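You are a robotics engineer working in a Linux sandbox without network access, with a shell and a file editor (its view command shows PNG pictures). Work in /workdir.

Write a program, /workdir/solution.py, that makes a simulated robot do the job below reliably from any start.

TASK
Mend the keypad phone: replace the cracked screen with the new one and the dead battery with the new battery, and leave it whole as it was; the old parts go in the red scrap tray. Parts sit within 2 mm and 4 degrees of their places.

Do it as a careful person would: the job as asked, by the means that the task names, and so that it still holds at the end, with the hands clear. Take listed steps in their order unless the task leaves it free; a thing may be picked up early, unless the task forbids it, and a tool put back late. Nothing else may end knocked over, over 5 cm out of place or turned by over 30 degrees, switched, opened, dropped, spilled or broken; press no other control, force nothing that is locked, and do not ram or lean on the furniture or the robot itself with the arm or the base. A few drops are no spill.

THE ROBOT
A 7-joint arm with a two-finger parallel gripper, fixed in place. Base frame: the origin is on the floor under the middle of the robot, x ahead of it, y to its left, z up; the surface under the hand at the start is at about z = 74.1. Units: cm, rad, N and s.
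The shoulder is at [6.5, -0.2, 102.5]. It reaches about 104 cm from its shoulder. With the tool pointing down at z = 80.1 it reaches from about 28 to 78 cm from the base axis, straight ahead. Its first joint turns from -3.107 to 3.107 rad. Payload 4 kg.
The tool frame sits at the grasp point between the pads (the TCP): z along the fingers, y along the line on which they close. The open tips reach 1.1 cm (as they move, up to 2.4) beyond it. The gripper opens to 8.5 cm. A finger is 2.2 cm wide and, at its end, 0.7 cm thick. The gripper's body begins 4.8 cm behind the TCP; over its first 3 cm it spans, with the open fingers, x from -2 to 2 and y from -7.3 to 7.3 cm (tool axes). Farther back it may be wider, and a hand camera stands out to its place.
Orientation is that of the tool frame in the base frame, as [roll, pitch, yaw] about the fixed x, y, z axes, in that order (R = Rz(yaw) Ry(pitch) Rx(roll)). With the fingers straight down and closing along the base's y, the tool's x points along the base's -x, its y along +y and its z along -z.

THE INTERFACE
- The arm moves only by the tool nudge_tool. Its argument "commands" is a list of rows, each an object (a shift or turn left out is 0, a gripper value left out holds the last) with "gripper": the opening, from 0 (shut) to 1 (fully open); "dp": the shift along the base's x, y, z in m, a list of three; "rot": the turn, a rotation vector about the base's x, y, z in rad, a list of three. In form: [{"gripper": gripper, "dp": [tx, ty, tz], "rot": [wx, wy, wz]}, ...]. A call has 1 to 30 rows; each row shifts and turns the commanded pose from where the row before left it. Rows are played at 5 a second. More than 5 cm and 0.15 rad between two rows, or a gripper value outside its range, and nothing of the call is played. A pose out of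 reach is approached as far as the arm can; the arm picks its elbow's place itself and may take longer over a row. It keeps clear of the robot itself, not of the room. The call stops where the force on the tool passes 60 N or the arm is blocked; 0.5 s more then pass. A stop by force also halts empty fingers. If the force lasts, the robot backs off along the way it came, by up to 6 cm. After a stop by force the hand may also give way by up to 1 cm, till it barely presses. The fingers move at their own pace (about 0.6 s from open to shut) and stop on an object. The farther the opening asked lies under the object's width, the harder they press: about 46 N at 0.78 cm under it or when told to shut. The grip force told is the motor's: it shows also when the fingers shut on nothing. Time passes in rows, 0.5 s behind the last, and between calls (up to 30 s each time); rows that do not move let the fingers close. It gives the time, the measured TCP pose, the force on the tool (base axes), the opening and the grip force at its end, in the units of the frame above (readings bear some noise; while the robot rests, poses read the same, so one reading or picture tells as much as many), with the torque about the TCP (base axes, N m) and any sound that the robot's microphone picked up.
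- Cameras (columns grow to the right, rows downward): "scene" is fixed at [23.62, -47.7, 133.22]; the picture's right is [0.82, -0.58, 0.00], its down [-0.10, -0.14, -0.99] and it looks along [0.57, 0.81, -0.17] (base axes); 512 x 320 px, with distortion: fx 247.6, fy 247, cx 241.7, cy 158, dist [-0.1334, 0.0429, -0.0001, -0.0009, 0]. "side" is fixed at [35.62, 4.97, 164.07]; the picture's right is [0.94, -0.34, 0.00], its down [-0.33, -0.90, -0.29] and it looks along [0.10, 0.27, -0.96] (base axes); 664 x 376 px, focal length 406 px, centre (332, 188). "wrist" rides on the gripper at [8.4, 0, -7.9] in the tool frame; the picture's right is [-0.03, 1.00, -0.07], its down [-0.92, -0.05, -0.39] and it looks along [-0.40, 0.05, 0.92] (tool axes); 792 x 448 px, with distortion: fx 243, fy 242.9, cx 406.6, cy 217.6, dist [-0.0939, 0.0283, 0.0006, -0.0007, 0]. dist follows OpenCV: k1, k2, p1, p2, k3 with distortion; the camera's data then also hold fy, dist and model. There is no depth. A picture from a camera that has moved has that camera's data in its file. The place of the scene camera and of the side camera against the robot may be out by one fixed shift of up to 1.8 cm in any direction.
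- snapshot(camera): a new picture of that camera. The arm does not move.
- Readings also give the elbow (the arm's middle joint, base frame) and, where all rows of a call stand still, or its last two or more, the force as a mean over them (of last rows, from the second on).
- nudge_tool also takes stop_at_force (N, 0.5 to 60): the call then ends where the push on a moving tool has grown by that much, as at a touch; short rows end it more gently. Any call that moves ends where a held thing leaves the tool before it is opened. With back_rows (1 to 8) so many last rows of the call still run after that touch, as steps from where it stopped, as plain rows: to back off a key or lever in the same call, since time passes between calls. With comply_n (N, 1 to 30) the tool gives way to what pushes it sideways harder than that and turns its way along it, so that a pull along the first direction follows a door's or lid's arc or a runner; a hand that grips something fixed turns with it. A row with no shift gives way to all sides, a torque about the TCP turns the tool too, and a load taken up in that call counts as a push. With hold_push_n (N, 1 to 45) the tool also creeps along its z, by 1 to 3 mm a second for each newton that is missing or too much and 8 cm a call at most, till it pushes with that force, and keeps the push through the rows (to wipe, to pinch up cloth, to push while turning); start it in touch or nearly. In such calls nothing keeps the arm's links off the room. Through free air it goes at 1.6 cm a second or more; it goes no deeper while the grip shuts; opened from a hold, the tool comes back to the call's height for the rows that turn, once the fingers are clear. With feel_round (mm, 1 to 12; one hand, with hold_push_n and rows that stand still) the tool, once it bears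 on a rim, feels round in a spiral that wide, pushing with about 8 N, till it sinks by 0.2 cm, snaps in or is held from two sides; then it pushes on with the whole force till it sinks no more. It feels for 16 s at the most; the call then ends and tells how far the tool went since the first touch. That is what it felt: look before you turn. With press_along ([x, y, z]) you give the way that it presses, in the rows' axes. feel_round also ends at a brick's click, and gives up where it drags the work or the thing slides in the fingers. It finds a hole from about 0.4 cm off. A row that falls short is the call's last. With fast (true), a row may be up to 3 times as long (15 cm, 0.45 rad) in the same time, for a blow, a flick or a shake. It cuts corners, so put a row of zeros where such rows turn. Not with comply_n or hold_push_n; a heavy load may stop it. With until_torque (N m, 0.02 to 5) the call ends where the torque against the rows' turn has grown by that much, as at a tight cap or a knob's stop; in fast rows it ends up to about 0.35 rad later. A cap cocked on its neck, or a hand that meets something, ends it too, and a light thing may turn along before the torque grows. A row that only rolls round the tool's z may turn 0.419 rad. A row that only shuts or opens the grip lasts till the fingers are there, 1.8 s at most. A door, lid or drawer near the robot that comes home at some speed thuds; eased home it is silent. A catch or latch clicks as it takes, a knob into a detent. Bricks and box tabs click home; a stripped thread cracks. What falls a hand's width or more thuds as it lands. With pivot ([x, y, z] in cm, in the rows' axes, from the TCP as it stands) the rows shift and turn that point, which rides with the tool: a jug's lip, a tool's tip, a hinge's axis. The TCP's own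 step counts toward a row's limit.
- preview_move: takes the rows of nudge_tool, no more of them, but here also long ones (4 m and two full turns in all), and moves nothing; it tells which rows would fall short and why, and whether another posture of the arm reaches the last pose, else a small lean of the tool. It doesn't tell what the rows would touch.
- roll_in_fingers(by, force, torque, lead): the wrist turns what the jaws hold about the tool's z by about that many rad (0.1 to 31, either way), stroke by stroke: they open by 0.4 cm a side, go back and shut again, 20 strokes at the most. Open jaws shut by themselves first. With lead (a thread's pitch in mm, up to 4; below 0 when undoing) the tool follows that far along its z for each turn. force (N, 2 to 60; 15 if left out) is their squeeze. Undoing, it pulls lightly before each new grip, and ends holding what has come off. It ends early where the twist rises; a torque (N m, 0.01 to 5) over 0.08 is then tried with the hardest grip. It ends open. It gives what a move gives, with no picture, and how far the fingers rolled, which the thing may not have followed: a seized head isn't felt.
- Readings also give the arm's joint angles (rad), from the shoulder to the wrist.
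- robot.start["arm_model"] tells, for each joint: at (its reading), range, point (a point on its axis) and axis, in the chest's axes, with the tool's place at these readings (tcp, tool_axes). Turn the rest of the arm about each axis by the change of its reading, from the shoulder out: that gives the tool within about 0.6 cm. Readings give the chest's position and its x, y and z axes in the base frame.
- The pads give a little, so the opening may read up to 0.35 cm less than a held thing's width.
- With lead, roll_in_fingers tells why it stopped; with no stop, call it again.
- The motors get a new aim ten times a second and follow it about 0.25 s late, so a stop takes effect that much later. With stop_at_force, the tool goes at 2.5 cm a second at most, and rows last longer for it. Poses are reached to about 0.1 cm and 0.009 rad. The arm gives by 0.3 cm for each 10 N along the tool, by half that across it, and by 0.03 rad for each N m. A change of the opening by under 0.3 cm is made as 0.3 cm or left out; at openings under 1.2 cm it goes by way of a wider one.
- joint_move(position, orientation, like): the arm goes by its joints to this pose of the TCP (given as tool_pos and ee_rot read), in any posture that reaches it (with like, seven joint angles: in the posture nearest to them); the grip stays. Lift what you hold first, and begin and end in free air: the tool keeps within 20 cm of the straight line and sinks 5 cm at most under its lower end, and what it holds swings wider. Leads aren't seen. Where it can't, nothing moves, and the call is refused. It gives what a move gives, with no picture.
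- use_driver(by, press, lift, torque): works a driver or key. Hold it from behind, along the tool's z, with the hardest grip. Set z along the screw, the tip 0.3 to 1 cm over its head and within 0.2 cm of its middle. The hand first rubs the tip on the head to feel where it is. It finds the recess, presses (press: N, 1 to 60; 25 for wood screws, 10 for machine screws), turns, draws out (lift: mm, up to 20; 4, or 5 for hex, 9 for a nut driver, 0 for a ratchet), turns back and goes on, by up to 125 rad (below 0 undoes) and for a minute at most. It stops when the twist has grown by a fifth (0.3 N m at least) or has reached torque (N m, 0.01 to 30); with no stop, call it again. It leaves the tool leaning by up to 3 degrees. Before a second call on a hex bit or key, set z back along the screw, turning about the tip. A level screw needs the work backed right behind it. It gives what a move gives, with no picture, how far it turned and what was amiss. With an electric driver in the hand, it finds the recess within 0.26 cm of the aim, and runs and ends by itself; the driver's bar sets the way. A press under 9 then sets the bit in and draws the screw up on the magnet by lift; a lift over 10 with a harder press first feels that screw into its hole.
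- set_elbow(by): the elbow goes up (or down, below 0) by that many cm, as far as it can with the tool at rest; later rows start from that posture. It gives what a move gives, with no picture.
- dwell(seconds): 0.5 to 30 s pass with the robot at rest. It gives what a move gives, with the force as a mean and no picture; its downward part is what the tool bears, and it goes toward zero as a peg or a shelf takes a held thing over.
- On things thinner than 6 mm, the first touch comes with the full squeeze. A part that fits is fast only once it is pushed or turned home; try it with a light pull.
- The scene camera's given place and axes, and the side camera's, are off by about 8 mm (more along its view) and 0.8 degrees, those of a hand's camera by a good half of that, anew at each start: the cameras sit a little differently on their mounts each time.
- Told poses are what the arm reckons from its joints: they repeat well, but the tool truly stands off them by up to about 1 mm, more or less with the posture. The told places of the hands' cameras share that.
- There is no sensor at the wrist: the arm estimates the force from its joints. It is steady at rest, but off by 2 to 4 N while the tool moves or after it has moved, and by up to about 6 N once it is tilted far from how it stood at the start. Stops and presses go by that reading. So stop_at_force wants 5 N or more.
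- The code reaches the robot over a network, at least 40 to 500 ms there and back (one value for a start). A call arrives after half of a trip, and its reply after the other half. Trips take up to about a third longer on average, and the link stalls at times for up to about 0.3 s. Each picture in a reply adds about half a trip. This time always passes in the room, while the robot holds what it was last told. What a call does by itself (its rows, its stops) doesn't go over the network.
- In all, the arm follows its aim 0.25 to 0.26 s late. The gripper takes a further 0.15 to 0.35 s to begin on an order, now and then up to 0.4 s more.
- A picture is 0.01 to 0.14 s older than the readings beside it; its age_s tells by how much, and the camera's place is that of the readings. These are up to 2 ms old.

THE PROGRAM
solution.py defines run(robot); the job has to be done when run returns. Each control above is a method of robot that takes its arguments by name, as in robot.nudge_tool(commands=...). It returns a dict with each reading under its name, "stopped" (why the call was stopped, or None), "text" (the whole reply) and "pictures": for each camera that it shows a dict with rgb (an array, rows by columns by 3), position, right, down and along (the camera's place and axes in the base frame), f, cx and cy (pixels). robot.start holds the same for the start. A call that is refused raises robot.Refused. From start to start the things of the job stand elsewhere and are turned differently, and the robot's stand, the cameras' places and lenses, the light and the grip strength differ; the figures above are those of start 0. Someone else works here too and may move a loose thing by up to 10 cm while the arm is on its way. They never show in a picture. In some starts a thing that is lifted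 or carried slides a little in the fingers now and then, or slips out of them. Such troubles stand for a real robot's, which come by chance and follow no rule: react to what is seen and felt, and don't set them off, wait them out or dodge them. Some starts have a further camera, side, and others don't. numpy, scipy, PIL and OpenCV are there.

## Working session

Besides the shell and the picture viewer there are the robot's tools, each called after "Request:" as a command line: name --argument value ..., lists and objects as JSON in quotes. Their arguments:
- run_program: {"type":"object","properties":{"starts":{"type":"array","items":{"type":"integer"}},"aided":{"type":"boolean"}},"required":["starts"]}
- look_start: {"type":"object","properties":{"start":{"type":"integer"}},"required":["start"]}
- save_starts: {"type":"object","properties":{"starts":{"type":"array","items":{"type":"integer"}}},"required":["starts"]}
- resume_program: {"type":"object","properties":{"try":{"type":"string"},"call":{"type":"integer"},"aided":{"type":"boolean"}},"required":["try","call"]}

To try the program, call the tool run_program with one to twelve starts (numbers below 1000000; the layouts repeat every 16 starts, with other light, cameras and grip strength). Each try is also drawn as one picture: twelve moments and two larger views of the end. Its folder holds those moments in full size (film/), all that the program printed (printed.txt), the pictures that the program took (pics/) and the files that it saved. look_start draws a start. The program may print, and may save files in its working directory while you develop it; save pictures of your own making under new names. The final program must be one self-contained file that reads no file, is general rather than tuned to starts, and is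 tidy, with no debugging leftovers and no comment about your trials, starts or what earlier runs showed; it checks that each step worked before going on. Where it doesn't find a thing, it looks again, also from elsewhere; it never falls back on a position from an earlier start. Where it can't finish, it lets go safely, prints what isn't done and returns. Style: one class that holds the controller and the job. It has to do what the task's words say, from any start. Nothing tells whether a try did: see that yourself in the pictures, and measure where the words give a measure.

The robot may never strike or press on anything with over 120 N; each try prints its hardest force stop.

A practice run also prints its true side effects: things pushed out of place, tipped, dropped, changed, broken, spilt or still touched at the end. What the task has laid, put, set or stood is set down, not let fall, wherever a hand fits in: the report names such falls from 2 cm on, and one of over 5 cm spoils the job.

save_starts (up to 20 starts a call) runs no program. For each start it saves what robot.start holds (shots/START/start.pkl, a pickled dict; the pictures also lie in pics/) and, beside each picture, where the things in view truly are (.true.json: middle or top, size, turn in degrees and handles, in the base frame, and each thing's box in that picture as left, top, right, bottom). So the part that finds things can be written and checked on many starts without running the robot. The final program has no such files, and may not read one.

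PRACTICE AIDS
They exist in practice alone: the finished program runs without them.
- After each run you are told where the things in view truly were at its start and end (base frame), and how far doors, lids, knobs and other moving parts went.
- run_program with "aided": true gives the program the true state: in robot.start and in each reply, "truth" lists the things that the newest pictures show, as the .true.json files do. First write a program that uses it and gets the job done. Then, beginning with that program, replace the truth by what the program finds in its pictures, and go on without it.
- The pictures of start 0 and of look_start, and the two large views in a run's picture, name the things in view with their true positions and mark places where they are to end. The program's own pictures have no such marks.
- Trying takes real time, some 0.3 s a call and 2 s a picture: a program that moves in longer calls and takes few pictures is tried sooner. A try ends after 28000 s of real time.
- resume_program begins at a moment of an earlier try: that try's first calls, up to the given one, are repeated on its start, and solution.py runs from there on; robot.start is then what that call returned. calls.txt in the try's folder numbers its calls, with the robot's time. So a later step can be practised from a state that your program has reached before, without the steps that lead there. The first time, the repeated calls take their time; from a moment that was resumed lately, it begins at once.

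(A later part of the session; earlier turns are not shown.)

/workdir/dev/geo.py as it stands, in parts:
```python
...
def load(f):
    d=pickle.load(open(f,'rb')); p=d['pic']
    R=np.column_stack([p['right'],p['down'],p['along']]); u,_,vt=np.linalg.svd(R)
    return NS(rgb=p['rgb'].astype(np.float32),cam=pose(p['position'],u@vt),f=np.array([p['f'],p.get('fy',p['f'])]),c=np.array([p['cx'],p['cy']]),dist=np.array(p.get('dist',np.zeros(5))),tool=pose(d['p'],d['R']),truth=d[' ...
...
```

View /workdir/tmp/a.png

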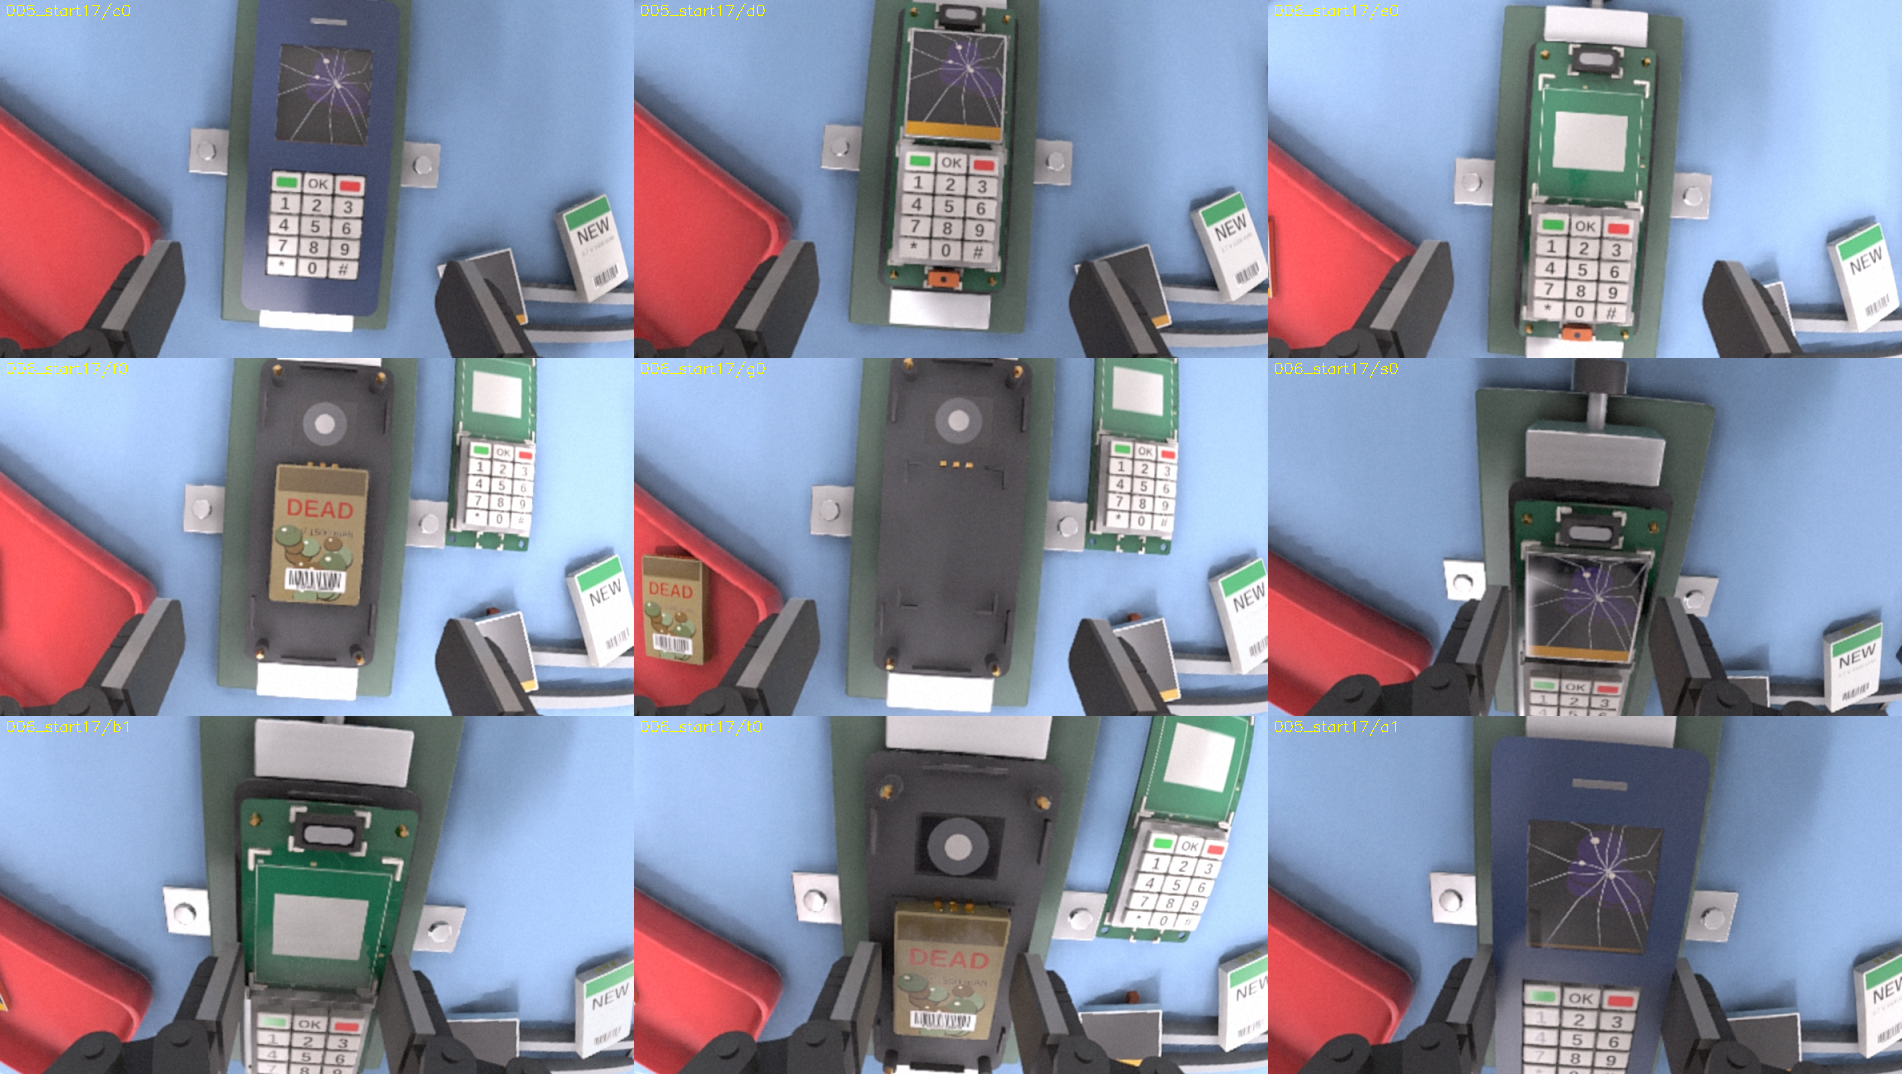

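View /workdir/tmp/b.png

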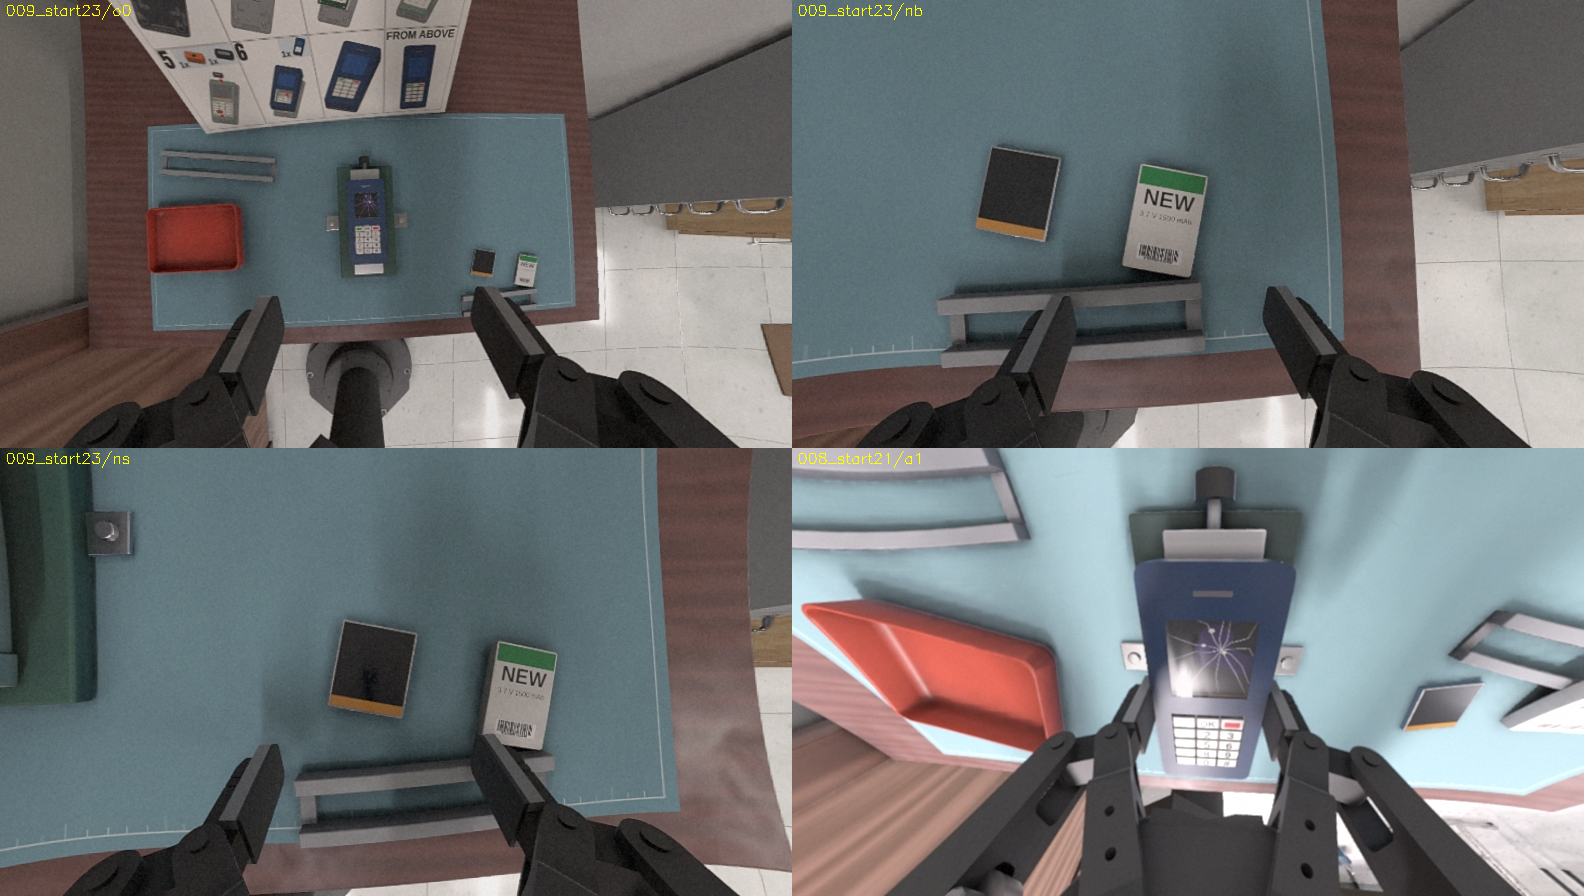

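```bash
cd /workdir && cat > dev/core0.py <<'EOF'
from types import SimpleNamespace

import cv2
import numpy as np
from numpy.linalg import inv, norm
from scipy.spatial.transform import Rotation

UP = np.array([0.0, 0.0, 1.0])
OPEN = 8.5


class PhoneMender:
    def __init__(self, robot):
        self.robot = robot
        self.read(robot.start)
        self.aim = self.tool.copy()
        self.shoulder = np.array(robot.start["chest position"]) + [6.0, 0, 0]
        self.mat_z = 74.1
        self.camera_fix = np.eye(4)
        self.mount = inv(self.tool) @ self.make_view(robot.start["pictures"]["wrist"]).pose

    @staticmethod
    def pose(place=(0, 0, 0), turn=(0, 0, 0)):
        matrix = np.eye(4)
        matrix[:3, :3] = cv2.Rodrigues(np.array(turn, float))[0]
        matrix[:3, 3] = place
        return matrix

    @staticmethod
    def apply(pose, points):
        return np.asarray(points) @ pose[:3, :3].T + pose[:3, 3]

    @staticmethod
    def between(start, end):
        return end[:3, 3] - start[:3, 3], Rotation.from_matrix(end[:3, :3] @ start[:3, :3].T).as_rotvec()

    @staticmethod
    def tip_length(opening):
        return np.sqrt(5.71 ** 2 - (opening / 2 - 0.49) ** 2) - 3.22

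    def azimuth(self, point):
        return np.arctan2(point[1] - self.shoulder[1], point[0] - self.shoulder[0])

    def hand(self, place, yaw, lean=0.0):
        return self.pose(place, UP * yaw) @ self.pose(turn=(0, -lean, 0)) @ self.pose(turn=(np.pi, 0, 0))

    def read(self, reply):
        self.tool = self.pose(reply["tool_pos"], Rotation.from_euler("xyz", reply["ee_rot"]).as_rotvec())
        self.gap = reply["finger_gap"]
        self.force = np.array(reply["force"])
        return reply

    def move(self, goal, opening=None, step=4.0, rest=0, **options):
        shift, turn = self.between(self.aim, goal)
        count = int(max(norm(shift) / step, norm(turn) / 0.13)) + 1
        rows = [{"dp": list(shift / count / 100), "rot": list(turn / count)} for _ in range(count)]
        rows += [{} for _ in range(rest)]
        if opening is not None:
            rows[0]["gripper"] = float(np.clip(opening / OPEN, 0, 1))
        for first in range(0, len(rows), 30):
            reply = self.read(self.robot.nudge_tool(commands=rows[first:first + 30], **options))
            if reply["stopped"] or "out of reach" in reply["text"]:
                self.aim = self.tool.copy()
                return False
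        self.aim = goal.copy()
        return True

    def make_view(self, picture):
        axes = np.column_stack([picture["right"], picture["down"], picture["along"]])
        return SimpleNamespace(
            rgb=picture["rgb"].astype(np.float32),
            pose=self.pose(picture["position"], Rotation.from_matrix(axes).as_rotvec()),
            focal=np.array([picture["f"], picture.get("fy", picture["f"])]),
            centre=np.array([picture["cx"], picture["cy"]]),
            distortion=picture.get("dist", [0] * 5), tool=self.tool.copy(), gap=self.gap)

    def snapshot(self):
        return self.make_view(self.robot.snapshot(camera="wrist")["pictures"]["wrist"])

    def viewpoint(self, target, distance, yaw, slant=0.0):
        axis = self.mount[:3, 2]
        goal = self.hand(target, yaw, np.arctan2(-axis[0], axis[2]) + slant)
        return goal @ self.pose(-self.mount[:3, 3] - axis * distance)
EOF
cat > dev/collect.py <<'EOF'

import pickle
def run(robot):
    m=PhoneMender(robot); T={}
    def upd(o):
        for t in o.get('truth') or []: T[t['name']]=t
    upd(robot.start)
    views={}
    def look(name,goal):
        ok=m.move(goal,OPEN,rest=1)
        if not ok: print('short',name)
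        o=robot.snapshot(camera='wrist'); upd(o); v=m.make_view(o['pictures']['wrist']); v.rgb=v.rgb.astype(np.uint8); views[name]=v
    C=np.array(T['front cover']['centre']); yaw=np.radians(T['front cover']['yaw']+90); az=m.azimuth(C)
    mat=T['front cover']['foot_top_z'][0]-3.42
    P=np.array([6+40*np.cos(az),40*np.sin(az),112])
    g=m.pose(turn=UP*(az-m.azimuth(m.tool[:3,3])))@m.tool; g[:3,3]=P
    print('first',m.move(g))
    g=m.hand(P,az,0.4)
    o=m.read(robot.joint_move(position=list(P),orientation=list(Rotation.from_matrix(g[:3,:3]).as_euler('xyz')),like=[az,0.2,0,1.4,0,1.2,0])); m.aim=g
    print(o['joint angles'],o['time_s'])
    M=np.array([C[0],C[1],mat]); h=np.array([np.cos(yaw),np.sin(yaw),0]); l=np.cross(UP,h)
    look('o',m.viewpoint(M-h*3+l*3,40,az))
    top=C+UP*0.9
    for i,(dy,sl,d) in enumerate([(0,0,14),(0,0.4,15),(1.3,-0.3,14),(0,-0.4,14),(-1.3,-0.3,14)]):
        look('c%d'%i,m.viewpoint(top-h*1.0,d,yaw+dy,sl))
    for n,k in [('L',1),('R',-1)]:
        Q=M+l*k*17-h*5; look(n,m.viewpoint(Q,32,yaw))
    for n,name in [('b','new battery'),('s','new screen')]:
        for i,(a,b) in enumerate([(0,0),(-3,6),(-3,-6)]):
            Q=np.array(T[name]['centre']); Q[2]=mat
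            look(n+str(i),m.viewpoint(Q+h*a+l*b,18,yaw)); views[n+str(i)].truth=dict(T)
    print(m.robot.nudge_tool(commands=[{'dp':[0,0,0.04]}])['joint angles'])
    st={k:v for k,v in robot.start.items()}
    pickle.dump(dict(views=views,truth=T,start=st),open('data.pkl','wb'))
EOF
cat dev/core0.py dev/collect.py > solution.py; python3 -c "
import pickle; s=pickle.load(open('shots/1/start.pkl','rb')); print(s.keys()); print(s['arm_model']); print(s['text'][:1500])"
```

```text
dict_keys(['stopped', 'text', 'time_s', 'tool_pos', 'ee_rot', 'force', 'wrist_torque', 'finger_gap', 'finger_force', 'joint angles', 'elbow', 'chest position', 'chest axes', 'pictures', 'arm_model'])
{'at': [0.50457, 0.46757, -0.20996, 1.30132, 0.09547, 1.38056, 2.43072], 'range': [[-3.05433, 3.05433], [-2.19911, 2.19911], [-3.05433, 3.05433], [0.03491, 2.53073], [-3.05433, 3.05433], [-2.04204, 2.04204], [-3.05433, 3.05433]], 'point': [[6.0, 0.0, -12.84], [6.26, -0.47, 0.0], [14.87, 3.56, 18.78], [22.76, 8.63, 37.62], [37.88, 22.47, 33.78], [45.75, 29.27, 31.79], [45.76, 29.31, 15.05]], 'axis': [[0.0, 0.0, 1.0], [-0.4835, 0.8754, 0.0], [-0.3946, -0.2179, -0.8927], [-0.6357, 0.7662, 0.0939], [-0.7446, -0.6407, 0.1873], [-0.6522, 0.758, 0.0004], [-0.0011, -0.0014, 1.0]], 'slides': [False, False, False, False, False, False, False], 'tcp': [45.78, 29.33, 0.84], 'tool_axes': [[-1.0, 0.0003, -0.0011], [0.0003, 1.0, 0.0014], [0.0011, 0.0014, -1.0]]}
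time_s: 0.0
tool_pos: [45.76, 29.35, 103.3]
ee_rot: [3.14, 0.002, -3.141]
force: [0.0, 0.0, 0.0]
wrist_torque: [0.0, 0.0, 0.0]
finger_gap: 8.52
finger_force: 0.0
joint angles: [0.504, 0.468, -0.209, 1.302, 0.096, 1.381, 2.431]
elbow: [22.79, 8.58, 140.09]
chest position: [-0.0, 0.01, 102.49]
chest axes: [[1.0, 0.0005, 0.0], [-0.0005, 1.0, 0.0], [0.0, 0.0, 1.0]]
```

Request:
run_program --starts '[32,33,34,35,36,37,38,39]' --aided true

```text
start 32: the program ran to its end; ended at 41 s after 31 calls; force stops 0; side effects: none; picture: runs/010_start32/film.png
truly, at the start (base frame, cm): new battery middle [53.8, 16.5, 75.3], turned -67.0 degrees; new screen middle [50.8, 23.7, 75.0], turned -68.0 degrees; keypad middle [41.6, 35.1, 78.9], turned -44.0 degrees; front cover middle [43.4, 37.0, 78.4], turned -44.0 degrees; cracked screen middle [44.9, 38.6, 78.7], turned -44.0 degrees; scrap tray top [26.5, 48.9, 74.5], turned 3.0 degrees; spares rest middle [54.9, 21.2, 74.6], turned -69.0 degrees
truly, at the end (base frame, cm): new battery middle [53.8, 16.5, 75.3], turned -67.0 degrees; new screen middle [50.8, 23.7, 75.0], turned -68.0 degrees; keypad middle [41.6, 35.1, 78.9], turned -44.0 degrees; front cover middle [43.4, 37.0, 78.4], turned -44.0 degrees; cracked screen middle [44.9, 38.6, 78.7], turned -44.0 degrees; scrap tray top [26.5, 48.9, 74.5], turned 3.0 degrees; spares rest middle [54.9, 21.2, 74.6], turned -69.0 degrees; leaflet middle [66.0, 50.9, 87.7], turned -49.0 degrees; red scrap tray middle [26.5, 48.9, 75.3], turned 3.0 degrees
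first True
[0.372, -0.073, -0.365, 1.763, -0.047, 1.047, 0.058] 10.0
[0.07, 0.475, -0.094, 2.094, -0.838, 0.309, 1.428]

start 33: the program ran to its end; ended at 43 s after 31 calls; force stops 0; side effects: none; picture: runs/010_start33/film.png
truly, at the start (base frame, cm): new battery middle [61.7, 34.1, 75.1], turned -26.0 degrees; new screen middle [55.1, 37.5, 75.0], turned -29.0 degrees; keypad middle [51.6, 47.4, 79.0], turned -49.0 degrees; front cover middle [53.6, 49.2, 78.4], turned -49.0 degrees; cracked screen middle [55.3, 50.6, 78.8], turned -49.0 degrees; scrap tray top [38.7, 58.0, 74.5], turned -78.0 degrees; spares rest middle [59.1, 30.5, 74.7], turned -52.0 degrees
truly, at the end (base frame, cm): new battery middle [61.7, 34.1, 75.1], turned -26.0 degrees; new screen middle [55.1, 37.5, 75.0], turned -29.0 degrees; keypad middle [51.6, 47.4, 79.0], turned -49.0 degrees; front cover middle [53.6, 49.2, 78.4], turned -49.0 degrees; cracked screen middle [55.3, 50.6, 78.8], turned -49.0 degrees; scrap tray top [38.7, 58.0, 74.5], turned -78.0 degrees; spares rest middle [59.1, 30.5, 74.7], turned -52.0 degrees; red scrap tray middle [38.7, 58.0, 75.4], turned -78.0 degrees; parts rest middle [51.7, 71.3, 74.6], turned -24.0 degrees
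first True
[0.466, -0.077, -0.3, 1.772, -0.042, 1.04, 0.051] 10.5
[0.113, 0.656, -0.548, 1.895, 0.864, 0.297, -0.559]

start 34: the program ran to its end; ended at 52 s after 31 calls; force stops 0; side effects: none; picture: runs/010_start34/film.png
truly, at the start (base frame, cm): new battery middle [65.1, 41.0, 74.1], turned -55.0 degrees; new screen middle [61.0, 47.1, 74.8], turned -56.0 degrees; keypad middle [42.3, 51.3, 78.7], turned -44.0 degrees; front cover middle [44.3, 53.4, 78.1], turned -44.0 degrees; cracked screen middle [46.0, 55.1, 78.4], turned -44.0 degrees; scrap tray top [16.1, 66.2, 74.1], turned -34.0 degrees; spares rest middle [58.8, 46.9, 74.2], turned -101.0 degrees
truly, at the end (base frame, cm): new battery middle [65.1, 41.0, 74.1], turned -55.0 degrees; new screen middle [61.0, 47.1, 74.8], turned -56.0 degrees; keypad middle [42.3, 51.3, 78.7], turned -44.0 degrees; front cover middle [44.3, 53.4, 78.1], turned -44.0 degrees; cracked screen middle [46.0, 55.1, 78.4], turned -44.0 degrees; scrap tray top [16.1, 66.2, 74.1], turned -34.0 degrees; spares rest middle [58.8, 46.9, 74.2], turned -101.0 degrees; leaflet middle [58.8, 79.1, 86.4], turned -50.0 degrees
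first True
[0.625, -0.073, -0.291, 1.765, -0.033, 1.045, 0.04] 9.3
[0.155, 0.883, -0.668, 1.511, 0.846, 0.464, -0.38]

start 35: the program ran to its end; ended at 43 s after 31 calls; force stops 0; side effects: none; picture: runs/010_start35/film.png
truly, at the start (base frame, cm): new battery middle [74.6, 19.9, 74.5], turned -57.0 degrees; new screen middle [70.3, 26.6, 73.3], turned -58.0 degrees; keypad middle [50.2, 41.2, 77.9], turned -54.0 degrees; front cover middle [52.2, 42.8, 77.3], turned -54.0 degrees; cracked screen middle [53.9, 44.0, 77.7], turned -54.0 degrees; scrap tray top [27.9, 60.9, 73.5], turned -51.0 degrees; red scrap tray middle [27.9, 60.9, 74.4], turned -51.0 degrees
truly, at the end (base frame, cm): new battery middle [74.6, 19.9, 74.5], turned -57.0 degrees; new screen middle [70.3, 26.6, 73.3], turned -58.0 degrees; keypad middle [50.2, 41.2, 77.9], turned -54.0 degrees; front cover middle [52.2, 42.8, 77.3], turned -54.0 degrees; cracked screen middle [53.9, 44.0, 77.7], turned -54.0 degrees; scrap tray top [27.9, 60.9, 73.5], turned -51.0 degrees; spares rest middle [68.6, 18.9, 73.7], turned -12.0 degrees; leaflet middle [73.2, 56.8, 86.7], turned -56.0 degrees
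first True
[0.407, -0.077, -0.305, 1.772, -0.038, 1.04, 0.044] 9.6
[-0.208, 0.869, -0.705, 1.529, 0.689, 0.557, -0.096]

start 36: the program ran to its end; ended at 55 s after 31 calls; force stops 0; side effects: none; picture: runs/010_start36/film.png
truly, at the start (base frame, cm): new battery middle [62.1, 7.0, 75.4], turned -56.0 degrees; new screen middle [57.9, 13.2, 76.1], turned -58.0 degrees; keypad middle [45.9, 28.4, 79.7], turned -56.0 degrees; front cover middle [48.0, 29.8, 79.2], turned -56.0 degrees; cracked screen middle [49.8, 31.0, 79.5], turned -56.0 degrees; scrap tray top [25.6, 45.4, 75.4], turned -71.0 degrees; red scrap tray middle [25.6, 45.4, 76.1], turned -71.0 degrees; parts rest middle [41.2, 48.5, 77.0], turned -82.0 degrees
truly, at the end (base frame, cm): new battery middle [62.1, 7.0, 75.4], turned -56.0 degrees; new screen middle [57.9, 13.2, 76.1], turned -58.0 degrees; keypad middle [45.9, 28.4, 79.7], turned -56.0 degrees; front cover middle [48.0, 29.8, 79.2], turned -56.0 degrees; cracked screen middle [49.8, 31.0, 79.5], turned -56.0 degrees; scrap tray top [25.6, 45.4, 75.4], turned -71.0 degrees; spares rest middle [60.5, 14.3, 75.5], turned -109.0 degrees; leaflet middle [75.6, 41.3, 87.7], turned -57.0 degrees
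first True
[0.504, -0.072, -0.099, 1.766, -0.016, 1.051, 0.017] 9.8
short c1
[-0.461, 0.562, -0.504, 2.035, -0.188, 0.215, 0.846]

start 37: the program ran to its end; ended at 42 s after 31 calls; force stops 0; side effects: none; picture: runs/010_start37/film.png
truly, at the start (base frame, cm): new battery middle [62.3, 20.6, 75.3], turned -35.0 degrees; new screen middle [55.8, 25.0, 74.3], turned -34.0 degrees; keypad middle [42.7, 39.7, 79.0], turned -45.0 degrees; front cover middle [44.8, 41.7, 78.4], turned -45.0 degrees; cracked screen middle [46.5, 43.4, 78.8], turned -45.0 degrees; scrap tray top [27.9, 54.6, 74.5], turned -61.0 degrees; spares rest middle [62.6, 25.0, 74.6], turned -60.0 degrees
truly, at the end (base frame, cm): new battery middle [62.3, 20.6, 75.3], turned -35.0 degrees; new screen middle [55.8, 25.0, 74.3], turned -34.0 degrees; keypad middle [42.7, 39.7, 79.0], turned -45.0 degrees; front cover middle [44.8, 41.7, 78.4], turned -45.0 degrees; cracked screen middle [46.5, 43.4, 78.8], turned -45.0 degrees; scrap tray top [27.9, 54.6, 74.5], turned -61.0 degrees; spares rest middle [62.6, 25.0, 74.6], turned -60.0 degrees
first True
[0.478, -0.072, -0.309, 1.765, -0.038, 1.045, 0.045] 10.1
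[-0.304, 0.663, -0.696, 1.881, 0.508, 0.431, 0.14]

start 38: the program ran to its end; ended at 44 s after 31 calls; force stops 0; side effects: none; picture: runs/010_start38/film.png
truly, at the start (base frame, cm): new battery middle [57.6, 13.3, 75.3], turned -86.0 degrees; new screen middle [56.9, 21.3, 76.1], turned -86.0 degrees; keypad middle [45.9, 41.3, 79.7], turned -48.0 degrees; front cover middle [47.8, 43.1, 79.2], turned -48.0 degrees; cracked screen middle [49.5, 44.6, 79.5], turned -48.0 degrees; scrap tray top [32.5, 51.7, 75.3], turned -25.0 degrees; spares rest middle [59.2, 19.0, 75.4], turned -34.0 degrees
truly, at the end (base frame, cm): new battery middle [57.6, 13.3, 75.3], turned -86.0 degrees; new screen middle [56.9, 21.3, 76.1], turned -86.0 degrees; keypad middle [45.9, 41.3, 79.7], turned -48.0 degrees; front cover middle [47.8, 43.1, 79.2], turned -48.0 degrees; cracked screen middle [49.5, 44.6, 79.5], turned -48.0 degrees; scrap tray top [32.5, 51.7, 75.3], turned -25.0 degrees; spares rest middle [59.2, 19.0, 75.4], turned -34.0 degrees
first True
[0.396, -0.077, -0.363, 1.77, -0.045, 1.042, 0.052] 9.4
[-0.532, 0.738, -0.89, 1.983, 0.934, 0.319, -0.202]

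start 39: the program ran to its end; ended at 50 s after 31 calls; force stops 0; side effects: none; picture: runs/010_start39/film.png
truly, at the start (base frame, cm): new battery middle [64.5, 14.7, 73.6], turned -60.0 degrees; new screen middle [60.7, 21.5, 73.4], turned -60.0 degrees; keypad middle [51.5, 39.4, 78.0], turned -48.0 degrees; front cover middle [53.4, 41.2, 77.5], turned -48.0 degrees; cracked screen middle [55.0, 42.7, 77.8], turned -48.0 degrees; scrap tray top [33.5, 60.7, 73.6], turned -47.0 degrees; spares rest middle [57.4, 15.0, 73.7], turned -46.0 degrees; red scrap tray middle [33.5, 60.7, 74.5], turned -47.0 degrees; parts rest middle [44.4, 66.2, 73.7], turned -55.0 degrees
truly, at the end (base frame, cm): new battery middle [70.1, 10.1, 73.6], turned -61.0 degrees; new screen middle [60.7, 21.5, 73.4], turned -60.0 degrees; keypad middle [51.5, 39.4, 78.0], turned -48.0 degrees; front cover middle [53.4, 41.2, 77.5], turned -48.0 degrees; cracked screen middle [55.0, 42.7, 77.8], turned -48.0 degrees; scrap tray top [33.5, 60.7, 73.6], turned -47.0 degrees; spares rest middle [57.4, 15.0, 73.7], turned -46.0 degrees
first True
[0.541, -0.073, -0.152, 1.772, -0.026, 1.04, 0.031] 9.7
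[-0.463, 0.81, -0.801, 1.873, 0.86, 0.3, -0.091]
```

```bash
cd /workdir && cat > dev/m2.py <<'EOF'
import sys,cv2,numpy as np,pickle,os,glob
def montage(ims,cols,out,sc=1.0,labels=None):
    r=[]
    for i,im in enumerate(ims):
        im=np.ascontiguousarray(np.clip(im,0,255).astype(np.uint8)[:,:,::-1])
        im=cv2.resize(im,None,fx=sc,fy=sc,interpolation=cv2.INTER_CUBIC if sc>=1 else cv2.INTER_AREA).copy()
        if labels: cv2.putText(im,str(labels[i]),(5,15),0,0.5,(0,255,255),1)
        r.append(im)
    H=max(i.shape[0] for i in r);W=max(i.shape[1] for i in r)
    r=[np.pad(i,((0,H-i.shape[0]),(0,W-i.shape[1]),(0,0))) for i in r]
    while len(r)%cols: r.append(np.zeros_like(r[0]))
    cv2.imwrite(out,np.vstack([np.hstack(r[i:i+cols]) for i in range(0,len(r),cols)]))
if __name__=='__main__':
    out,cols,sc,starts,names=sys.argv[1:6]; ims=[];lab=[]
    for s in starts.split(','):
        d=pickle.load(open(sorted(glob.glob(f'runs/*_start{s}/data.pkl'))[-1],'rb'))
        for n in names.split(','): ims.append(d['views'][n].rgb); lab.append(f'{s} {n} f{d["views"][n].focal[0]:.0f}')
    montage(ims,int(cols),out,float(sc),lab)
EOF
python3 dev/m2.py tmp/a.png 3 0.75 32,34,35,36,39 o,R,s0
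```

```text
(no output)
```

Request:
run_program --starts '[40,41,42,43,44,45,46,47,17]' --aided true

```text
start 40: the program ran to its end; ended at 40 s after 31 calls; force stops 0; side effects: none; picture: runs/011_start40/film.png
truly, at the start (base frame, cm): new battery middle [47.0, 22.5, 74.4], turned -22.0 degrees; new screen middle [39.6, 25.4, 75.2], turned -22.0 degrees; keypad middle [36.9, 37.8, 78.9], turned -45.0 degrees; front cover middle [38.9, 39.8, 78.3], turned -45.0 degrees; cracked screen middle [40.6, 41.4, 78.7], turned -45.0 degrees; scrap tray top [13.6, 55.8, 74.4], turned -31.0 degrees; spares rest middle [44.2, 29.5, 74.5], turned 29.0 degrees
truly, at the end (base frame, cm): new battery middle [47.0, 22.5, 74.4], turned -22.0 degrees; new screen middle [39.6, 25.4, 75.2], turned -22.0 degrees; keypad middle [36.9, 37.8, 78.9], turned -45.0 degrees; front cover middle [38.9, 39.8, 78.3], turned -45.0 degrees; cracked screen middle [40.6, 41.4, 78.7], turned -45.0 degrees; scrap tray top [13.6, 55.8, 74.4], turned -31.0 degrees; spares rest middle [44.2, 29.5, 74.5], turned 29.0 degrees; parts rest middle [33.7, 56.7, 74.4], turned -64.0 degrees
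first True
[0.607, -0.073, -0.241, 1.768, -0.035, 1.045, 0.042] 8.1
short c1
short s1
[-0.164, 0.396, -0.595, 2.464, -0.394, -0.079, 0.84]

start 41: the program ran to its end; ended at 43 s after 31 calls; force stops 0; side effects: none; picture: runs/011_start41/film.png
truly, at the start (base frame, cm): new battery middle [58.1, 20.9, 74.9], turned -34.0 degrees; new screen middle [50.1, 27.2, 75.0], turned -16.0 degrees; keypad middle [45.3, 36.4, 78.6], turned -43.0 degrees; front cover middle [47.0, 38.3, 78.1], turned -43.0 degrees; cracked screen middle [48.5, 39.9, 78.4], turned -43.0 degrees; scrap tray top [30.4, 42.4, 74.3], turned 1.0 degrees; spares rest middle [52.7, 26.6, 74.3], turned -20.0 degrees; red scrap tray middle [30.4, 42.4, 75.2], turned 1.0 degrees; parts rest middle [34.6, 60.6, 74.4], turned -36.0 degrees; leaflet middle [60.7, 59.6, 87.5], turned -44.0 degrees
truly, at the end (base frame, cm): new battery middle [58.1, 20.9, 74.9], turned -34.0 degrees; new screen middle [50.1, 27.2, 75.0], turned -16.0 degrees; keypad middle [45.3, 36.4, 78.6], turned -43.0 degrees; front cover middle [47.0, 38.3, 78.1], turned -43.0 degrees; cracked screen middle [48.5, 39.9, 78.4], turned -43.0 degrees; scrap tray top [30.4, 42.4, 74.3], turned 1.0 degrees; spares rest middle [52.7, 26.6, 74.3], turned -20.0 degrees; red scrap tray middle [30.4, 42.4, 75.2], turned 1.0 degrees; leaflet middle [60.7, 59.6, 87.5], turned -44.0 degrees
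first True
[0.494, -0.07, -0.232, 1.763, -0.028, 1.049, 0.03] 8.9
[-0.241, 0.574, -0.628, 2.075, 0.461, 0.251, 0.143]

start 42: the program ran to its end; ended at 48 s after 31 calls; force stops 0; side effects: none; picture: runs/011_start42/film.png
truly, at the start (base frame, cm): new battery middle [72.8, 9.9, 75.6], turned -71.0 degrees; new screen middle [70.1, 17.5, 74.4], turned -71.0 degrees; keypad middle [64.4, 27.6, 79.1], turned -58.0 degrees; front cover middle [66.8, 29.2, 78.5], turned -58.0 degrees; cracked screen middle [68.9, 30.5, 78.9], turned -58.0 degrees; scrap tray top [51.9, 42.7, 74.5], turned -24.0 degrees; red scrap tray middle [51.9, 42.7, 75.4], turned -24.0 degrees
truly, at the end (base frame, cm): new battery middle [72.8, 9.9, 75.6], turned -71.0 degrees; new screen middle [70.1, 17.5, 74.4], turned -71.0 degrees; keypad middle [64.4, 27.6, 79.1], turned -58.0 degrees; front cover middle [66.8, 29.2, 78.5], turned -58.0 degrees; cracked screen middle [68.9, 30.5, 78.9], turned -58.0 degrees; scrap tray top [51.9, 42.7, 74.5], turned -24.0 degrees; spares rest middle [73.3, 10.1, 74.6], turned -108.0 degrees; leaflet middle [96.0, 35.3, 86.9], turned -64.0 degrees; red scrap tray middle [51.9, 42.7, 75.4], turned -24.0 degrees
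first True
[0.176, -0.072, -0.241, 1.766, -0.031, 1.045, 0.035] 10.4
[-0.424, 0.857, -0.782, 1.59, 0.707, 0.536, -0.033]

start 43: the program ran to its end; ended at 46 s after 31 calls; force stops 0; side effects: none; picture: runs/011_start43/film.png
truly, at the start (base frame, cm): new battery middle [59.7, 48.1, 75.4], turned -55.0 degrees; new screen middle [55.0, 54.4, 75.4], turned -54.0 degrees; keypad middle [38.0, 46.6, 78.9], turned -32.0 degrees; front cover middle [39.4, 48.8, 78.4], turned -32.0 degrees; cracked screen middle [40.6, 50.6, 78.7], turned -32.0 degrees; scrap tray top [19.0, 49.5, 74.5], turned -52.0 degrees; red scrap tray middle [19.0, 49.5, 75.3], turned -52.0 degrees; spares rest middle [56.1, 51.4, 74.6], turned -69.0 degrees
truly, at the end (base frame, cm): new battery middle [59.7, 48.1, 75.4], turned -55.0 degrees; new screen middle [55.0, 54.4, 75.4], turned -54.0 degrees; keypad middle [38.0, 46.6, 78.9], turned -32.0 degrees; front cover middle [39.4, 48.8, 78.4], turned -32.0 degrees; cracked screen middle [40.6, 50.6, 78.7], turned -32.0 degrees; scrap tray top [19.0, 49.5, 74.5], turned -52.0 degrees; spares rest middle [56.1, 51.4, 74.6], turned -69.0 degrees; leaflet middle [47.7, 80.9, 86.8], turned -35.0 degrees; red scrap tray middle [19.0, 49.5, 75.3], turned -52.0 degrees; parts rest middle [27.0, 73.1, 74.7], turned -63.0 degrees
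first True
[0.62, -0.072, -0.312, 1.765, -0.044, 1.047, 0.049] 8.8
[0.305, 0.918, -0.71, 1.445, 0.789, 0.553, -0.253]

start 44: the program ran to its end; ended at 51 s after 31 calls; force stops 0; side effects: none; picture: runs/011_start44/film.png
truly, at the start (base frame, cm): new battery middle [63.9, 46.6, 74.7], turned -52.0 degrees; new screen middle [59.0, 52.9, 74.5], turned -52.0 degrees; keypad middle [41.9, 49.5, 78.1], turned -31.0 degrees; front cover middle [43.3, 51.9, 77.5], turned -31.0 degrees; cracked screen middle [44.5, 53.9, 77.9], turned -31.0 degrees; scrap tray top [17.6, 59.6, 73.6], turned -31.0 degrees; red scrap tray middle [17.6, 59.6, 74.5], turned -31.0 degrees; parts rest middle [29.5, 67.9, 73.8], turned -30.0 degrees; spares rest middle [61.5, 49.8, 73.8], turned -52.0 degrees
truly, at the end (base frame, cm): new battery middle [63.9, 46.6, 74.7], turned -52.0 degrees; new screen middle [59.0, 52.9, 74.5], turned -52.0 degrees; keypad middle [41.9, 49.5, 78.1], turned -31.0 degrees; front cover middle [43.3, 51.9, 77.5], turned -31.0 degrees; cracked screen middle [44.5, 53.9, 77.9], turned -31.0 degrees; scrap tray top [17.6, 59.6, 73.6], turned -31.0 degrees; spares rest middle [61.5, 49.8, 73.8], turned -52.0 degrees; leaflet middle [62.6, 70.9, 86.8], turned -37.0 degrees; parts rest middle [29.5, 67.9, 73.8], turned -30.0 degrees
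first True
[0.628, -0.075, -0.286, 1.768, -0.037, 1.042, 0.044] 8.5
[0.281, 0.97, -0.679, 1.279, 0.614, 0.716, 0.009]

start 45: the program ran to its end; ended at 45 s after 31 calls; force stops 0; side effects: none; picture: runs/011_start45/film.png
truly, at the start (base frame, cm): new battery middle [58.1, 10.5, 74.0], turned -62.0 degrees; new screen middle [54.0, 17.6, 73.3], turned -61.0 degrees; keypad middle [41.4, 39.6, 78.0], turned -51.0 degrees; front cover middle [43.7, 41.4, 77.4], turned -51.0 degrees; cracked screen middle [45.6, 43.0, 77.8], turned -51.0 degrees; scrap tray top [26.9, 54.9, 73.4], turned -23.0 degrees; red scrap tray middle [26.9, 54.9, 74.3], turned -23.0 degrees
truly, at the end (base frame, cm): new battery middle [58.1, 10.5, 74.0], turned -62.0 degrees; new screen middle [54.0, 17.6, 73.3], turned -61.0 degrees; keypad middle [41.4, 39.6, 78.0], turned -51.0 degrees; front cover middle [43.7, 41.4, 77.4], turned -51.0 degrees; cracked screen middle [45.6, 43.0, 77.8], turned -51.0 degrees; scrap tray top [26.9, 54.9, 73.4], turned -23.0 degrees; spares rest middle [53.2, 8.3, 73.5], turned -44.0 degrees
first True
[0.609, -0.073, -0.195, 1.77, -0.031, 1.045, 0.037] 7.9
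[-0.567, 0.667, -0.805, 2.068, 0.806, 0.283, -0.101]

start 46: the program ran to its end; ended at 47 s after 31 calls; force stops 0; side effects: none; picture: runs/011_start46/film.png
truly, at the start (base frame, cm): new battery middle [63.5, 23.8, 74.0], turned -8.0 degrees; new screen middle [55.7, 24.6, 74.4], turned -6.0 degrees; keypad middle [39.2, 41.6, 78.4], turned -46.0 degrees; front cover middle [41.1, 43.4, 77.8], turned -46.0 degrees; cracked screen middle [42.6, 44.9, 78.1], turned -46.0 degrees; scrap tray top [20.0, 63.7, 74.0], turned -55.0 degrees; spares rest middle [61.8, 19.3, 74.1], turned -26.0 degrees
truly, at the end (base frame, cm): new battery middle [63.5, 23.8, 74.0], turned -8.0 degrees; new screen middle [55.7, 24.6, 74.4], turned -6.0 degrees; keypad middle [39.2, 41.6, 78.4], turned -46.0 degrees; front cover middle [41.1, 43.4, 77.8], turned -46.0 degrees; cracked screen middle [42.6, 44.9, 78.1], turned -46.0 degrees; scrap tray top [20.0, 63.7, 74.0], turned -55.0 degrees; spares rest middle [61.8, 19.3, 74.1], turned -26.0 degrees; leaflet middle [66.8, 56.7, 86.0], turned -52.0 degrees
first True
[0.55, -0.075, -0.3, 1.768, -0.047, 1.044, 0.056] 9.5
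short c4
short L
[0.955, 1.3, 1.689, 2.025, 1.368, -1.696, -1.321]

start 47: the program ran to its end; ended at 47 s after 31 calls; force stops 0; side effects: none; picture: runs/011_start47/film.png
truly, at the start (base frame, cm): new battery middle [78.0, 15.4, 74.1], turned -26.0 degrees; new screen middle [71.5, 18.5, 73.3], turned -26.0 degrees; keypad middle [50.0, 29.3, 77.9], turned -53.0 degrees; front cover middle [52.2, 31.0, 77.3], turned -53.0 degrees; cracked screen middle [54.0, 32.3, 77.7], turned -53.0 degrees; scrap tray top [38.7, 40.4, 73.4], turned -1.0 degrees; spares rest middle [74.6, 22.2, 73.5], turned -55.0 degrees
truly, at the end (base frame, cm): new battery middle [78.0, 15.4, 74.1], turned -26.0 degrees; new screen middle [71.5, 18.5, 73.3], turned -26.0 degrees; keypad middle [50.0, 29.3, 77.9], turned -53.0 degrees; front cover middle [52.2, 31.0, 77.3], turned -53.0 degrees; cracked screen middle [54.0, 32.3, 77.7], turned -53.0 degrees; scrap tray top [38.7, 40.4, 73.4], turned -1.0 degrees; spares rest middle [74.6, 22.2, 73.5], turned -55.0 degrees; leaflet middle [77.4, 43.2, 86.7], turned -52.0 degrees; red scrap tray middle [38.7, 40.4, 74.2], turned -1.0 degrees
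first True
[0.585, -0.077, -0.005, 1.772, 0.003, 1.047, -0.002] 13.2
[-0.363, 0.881, -0.705, 1.536, 0.564, 0.517, 0.169]

start 17: the program ran to its end; ended at 41 s after 31 calls; force stops 0; side effects: none; picture: runs/011_start17/film.png
truly, at the start (base frame, cm): new battery middle [61.7, 34.1, 75.1], turned -26.0 degrees; new screen middle [55.0, 37.4, 75.0], turned -25.0 degrees; keypad middle [51.6, 47.4, 79.0], turned -49.0 degrees; front cover middle [53.6, 49.2, 78.4], turned -49.0 degrees; cracked screen middle [55.3, 50.6, 78.8], turned -49.0 degrees; scrap tray top [38.7, 58.0, 74.5], turned -78.0 degrees
truly, at the end (base frame, cm): new battery middle [61.7, 34.1, 75.1], turned -26.0 degrees; new screen middle [55.0, 37.4, 75.0], turned -25.0 degrees; keypad middle [51.6, 47.4, 79.0], turned -49.0 degrees; front cover middle [53.6, 49.2, 78.4], turned -49.0 degrees; cracked screen middle [55.3, 50.6, 78.8], turned -49.0 degrees; scrap tray top [38.7, 58.0, 74.5], turned -78.0 degrees; spares rest middle [59.1, 30.5, 74.7], turned -52.0 degrees; red scrap tray middle [38.7, 58.0, 75.4], turned -78.0 degrees; parts rest middle [51.7, 71.3, 74.6], turned -24.0 degrees
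first True
[0.515, -0.075, -0.253, 1.77, -0.037, 1.04, 0.045] 8.1
[0.075, 0.66, -0.593, 1.883, 0.88, 0.321, -0.56]
```

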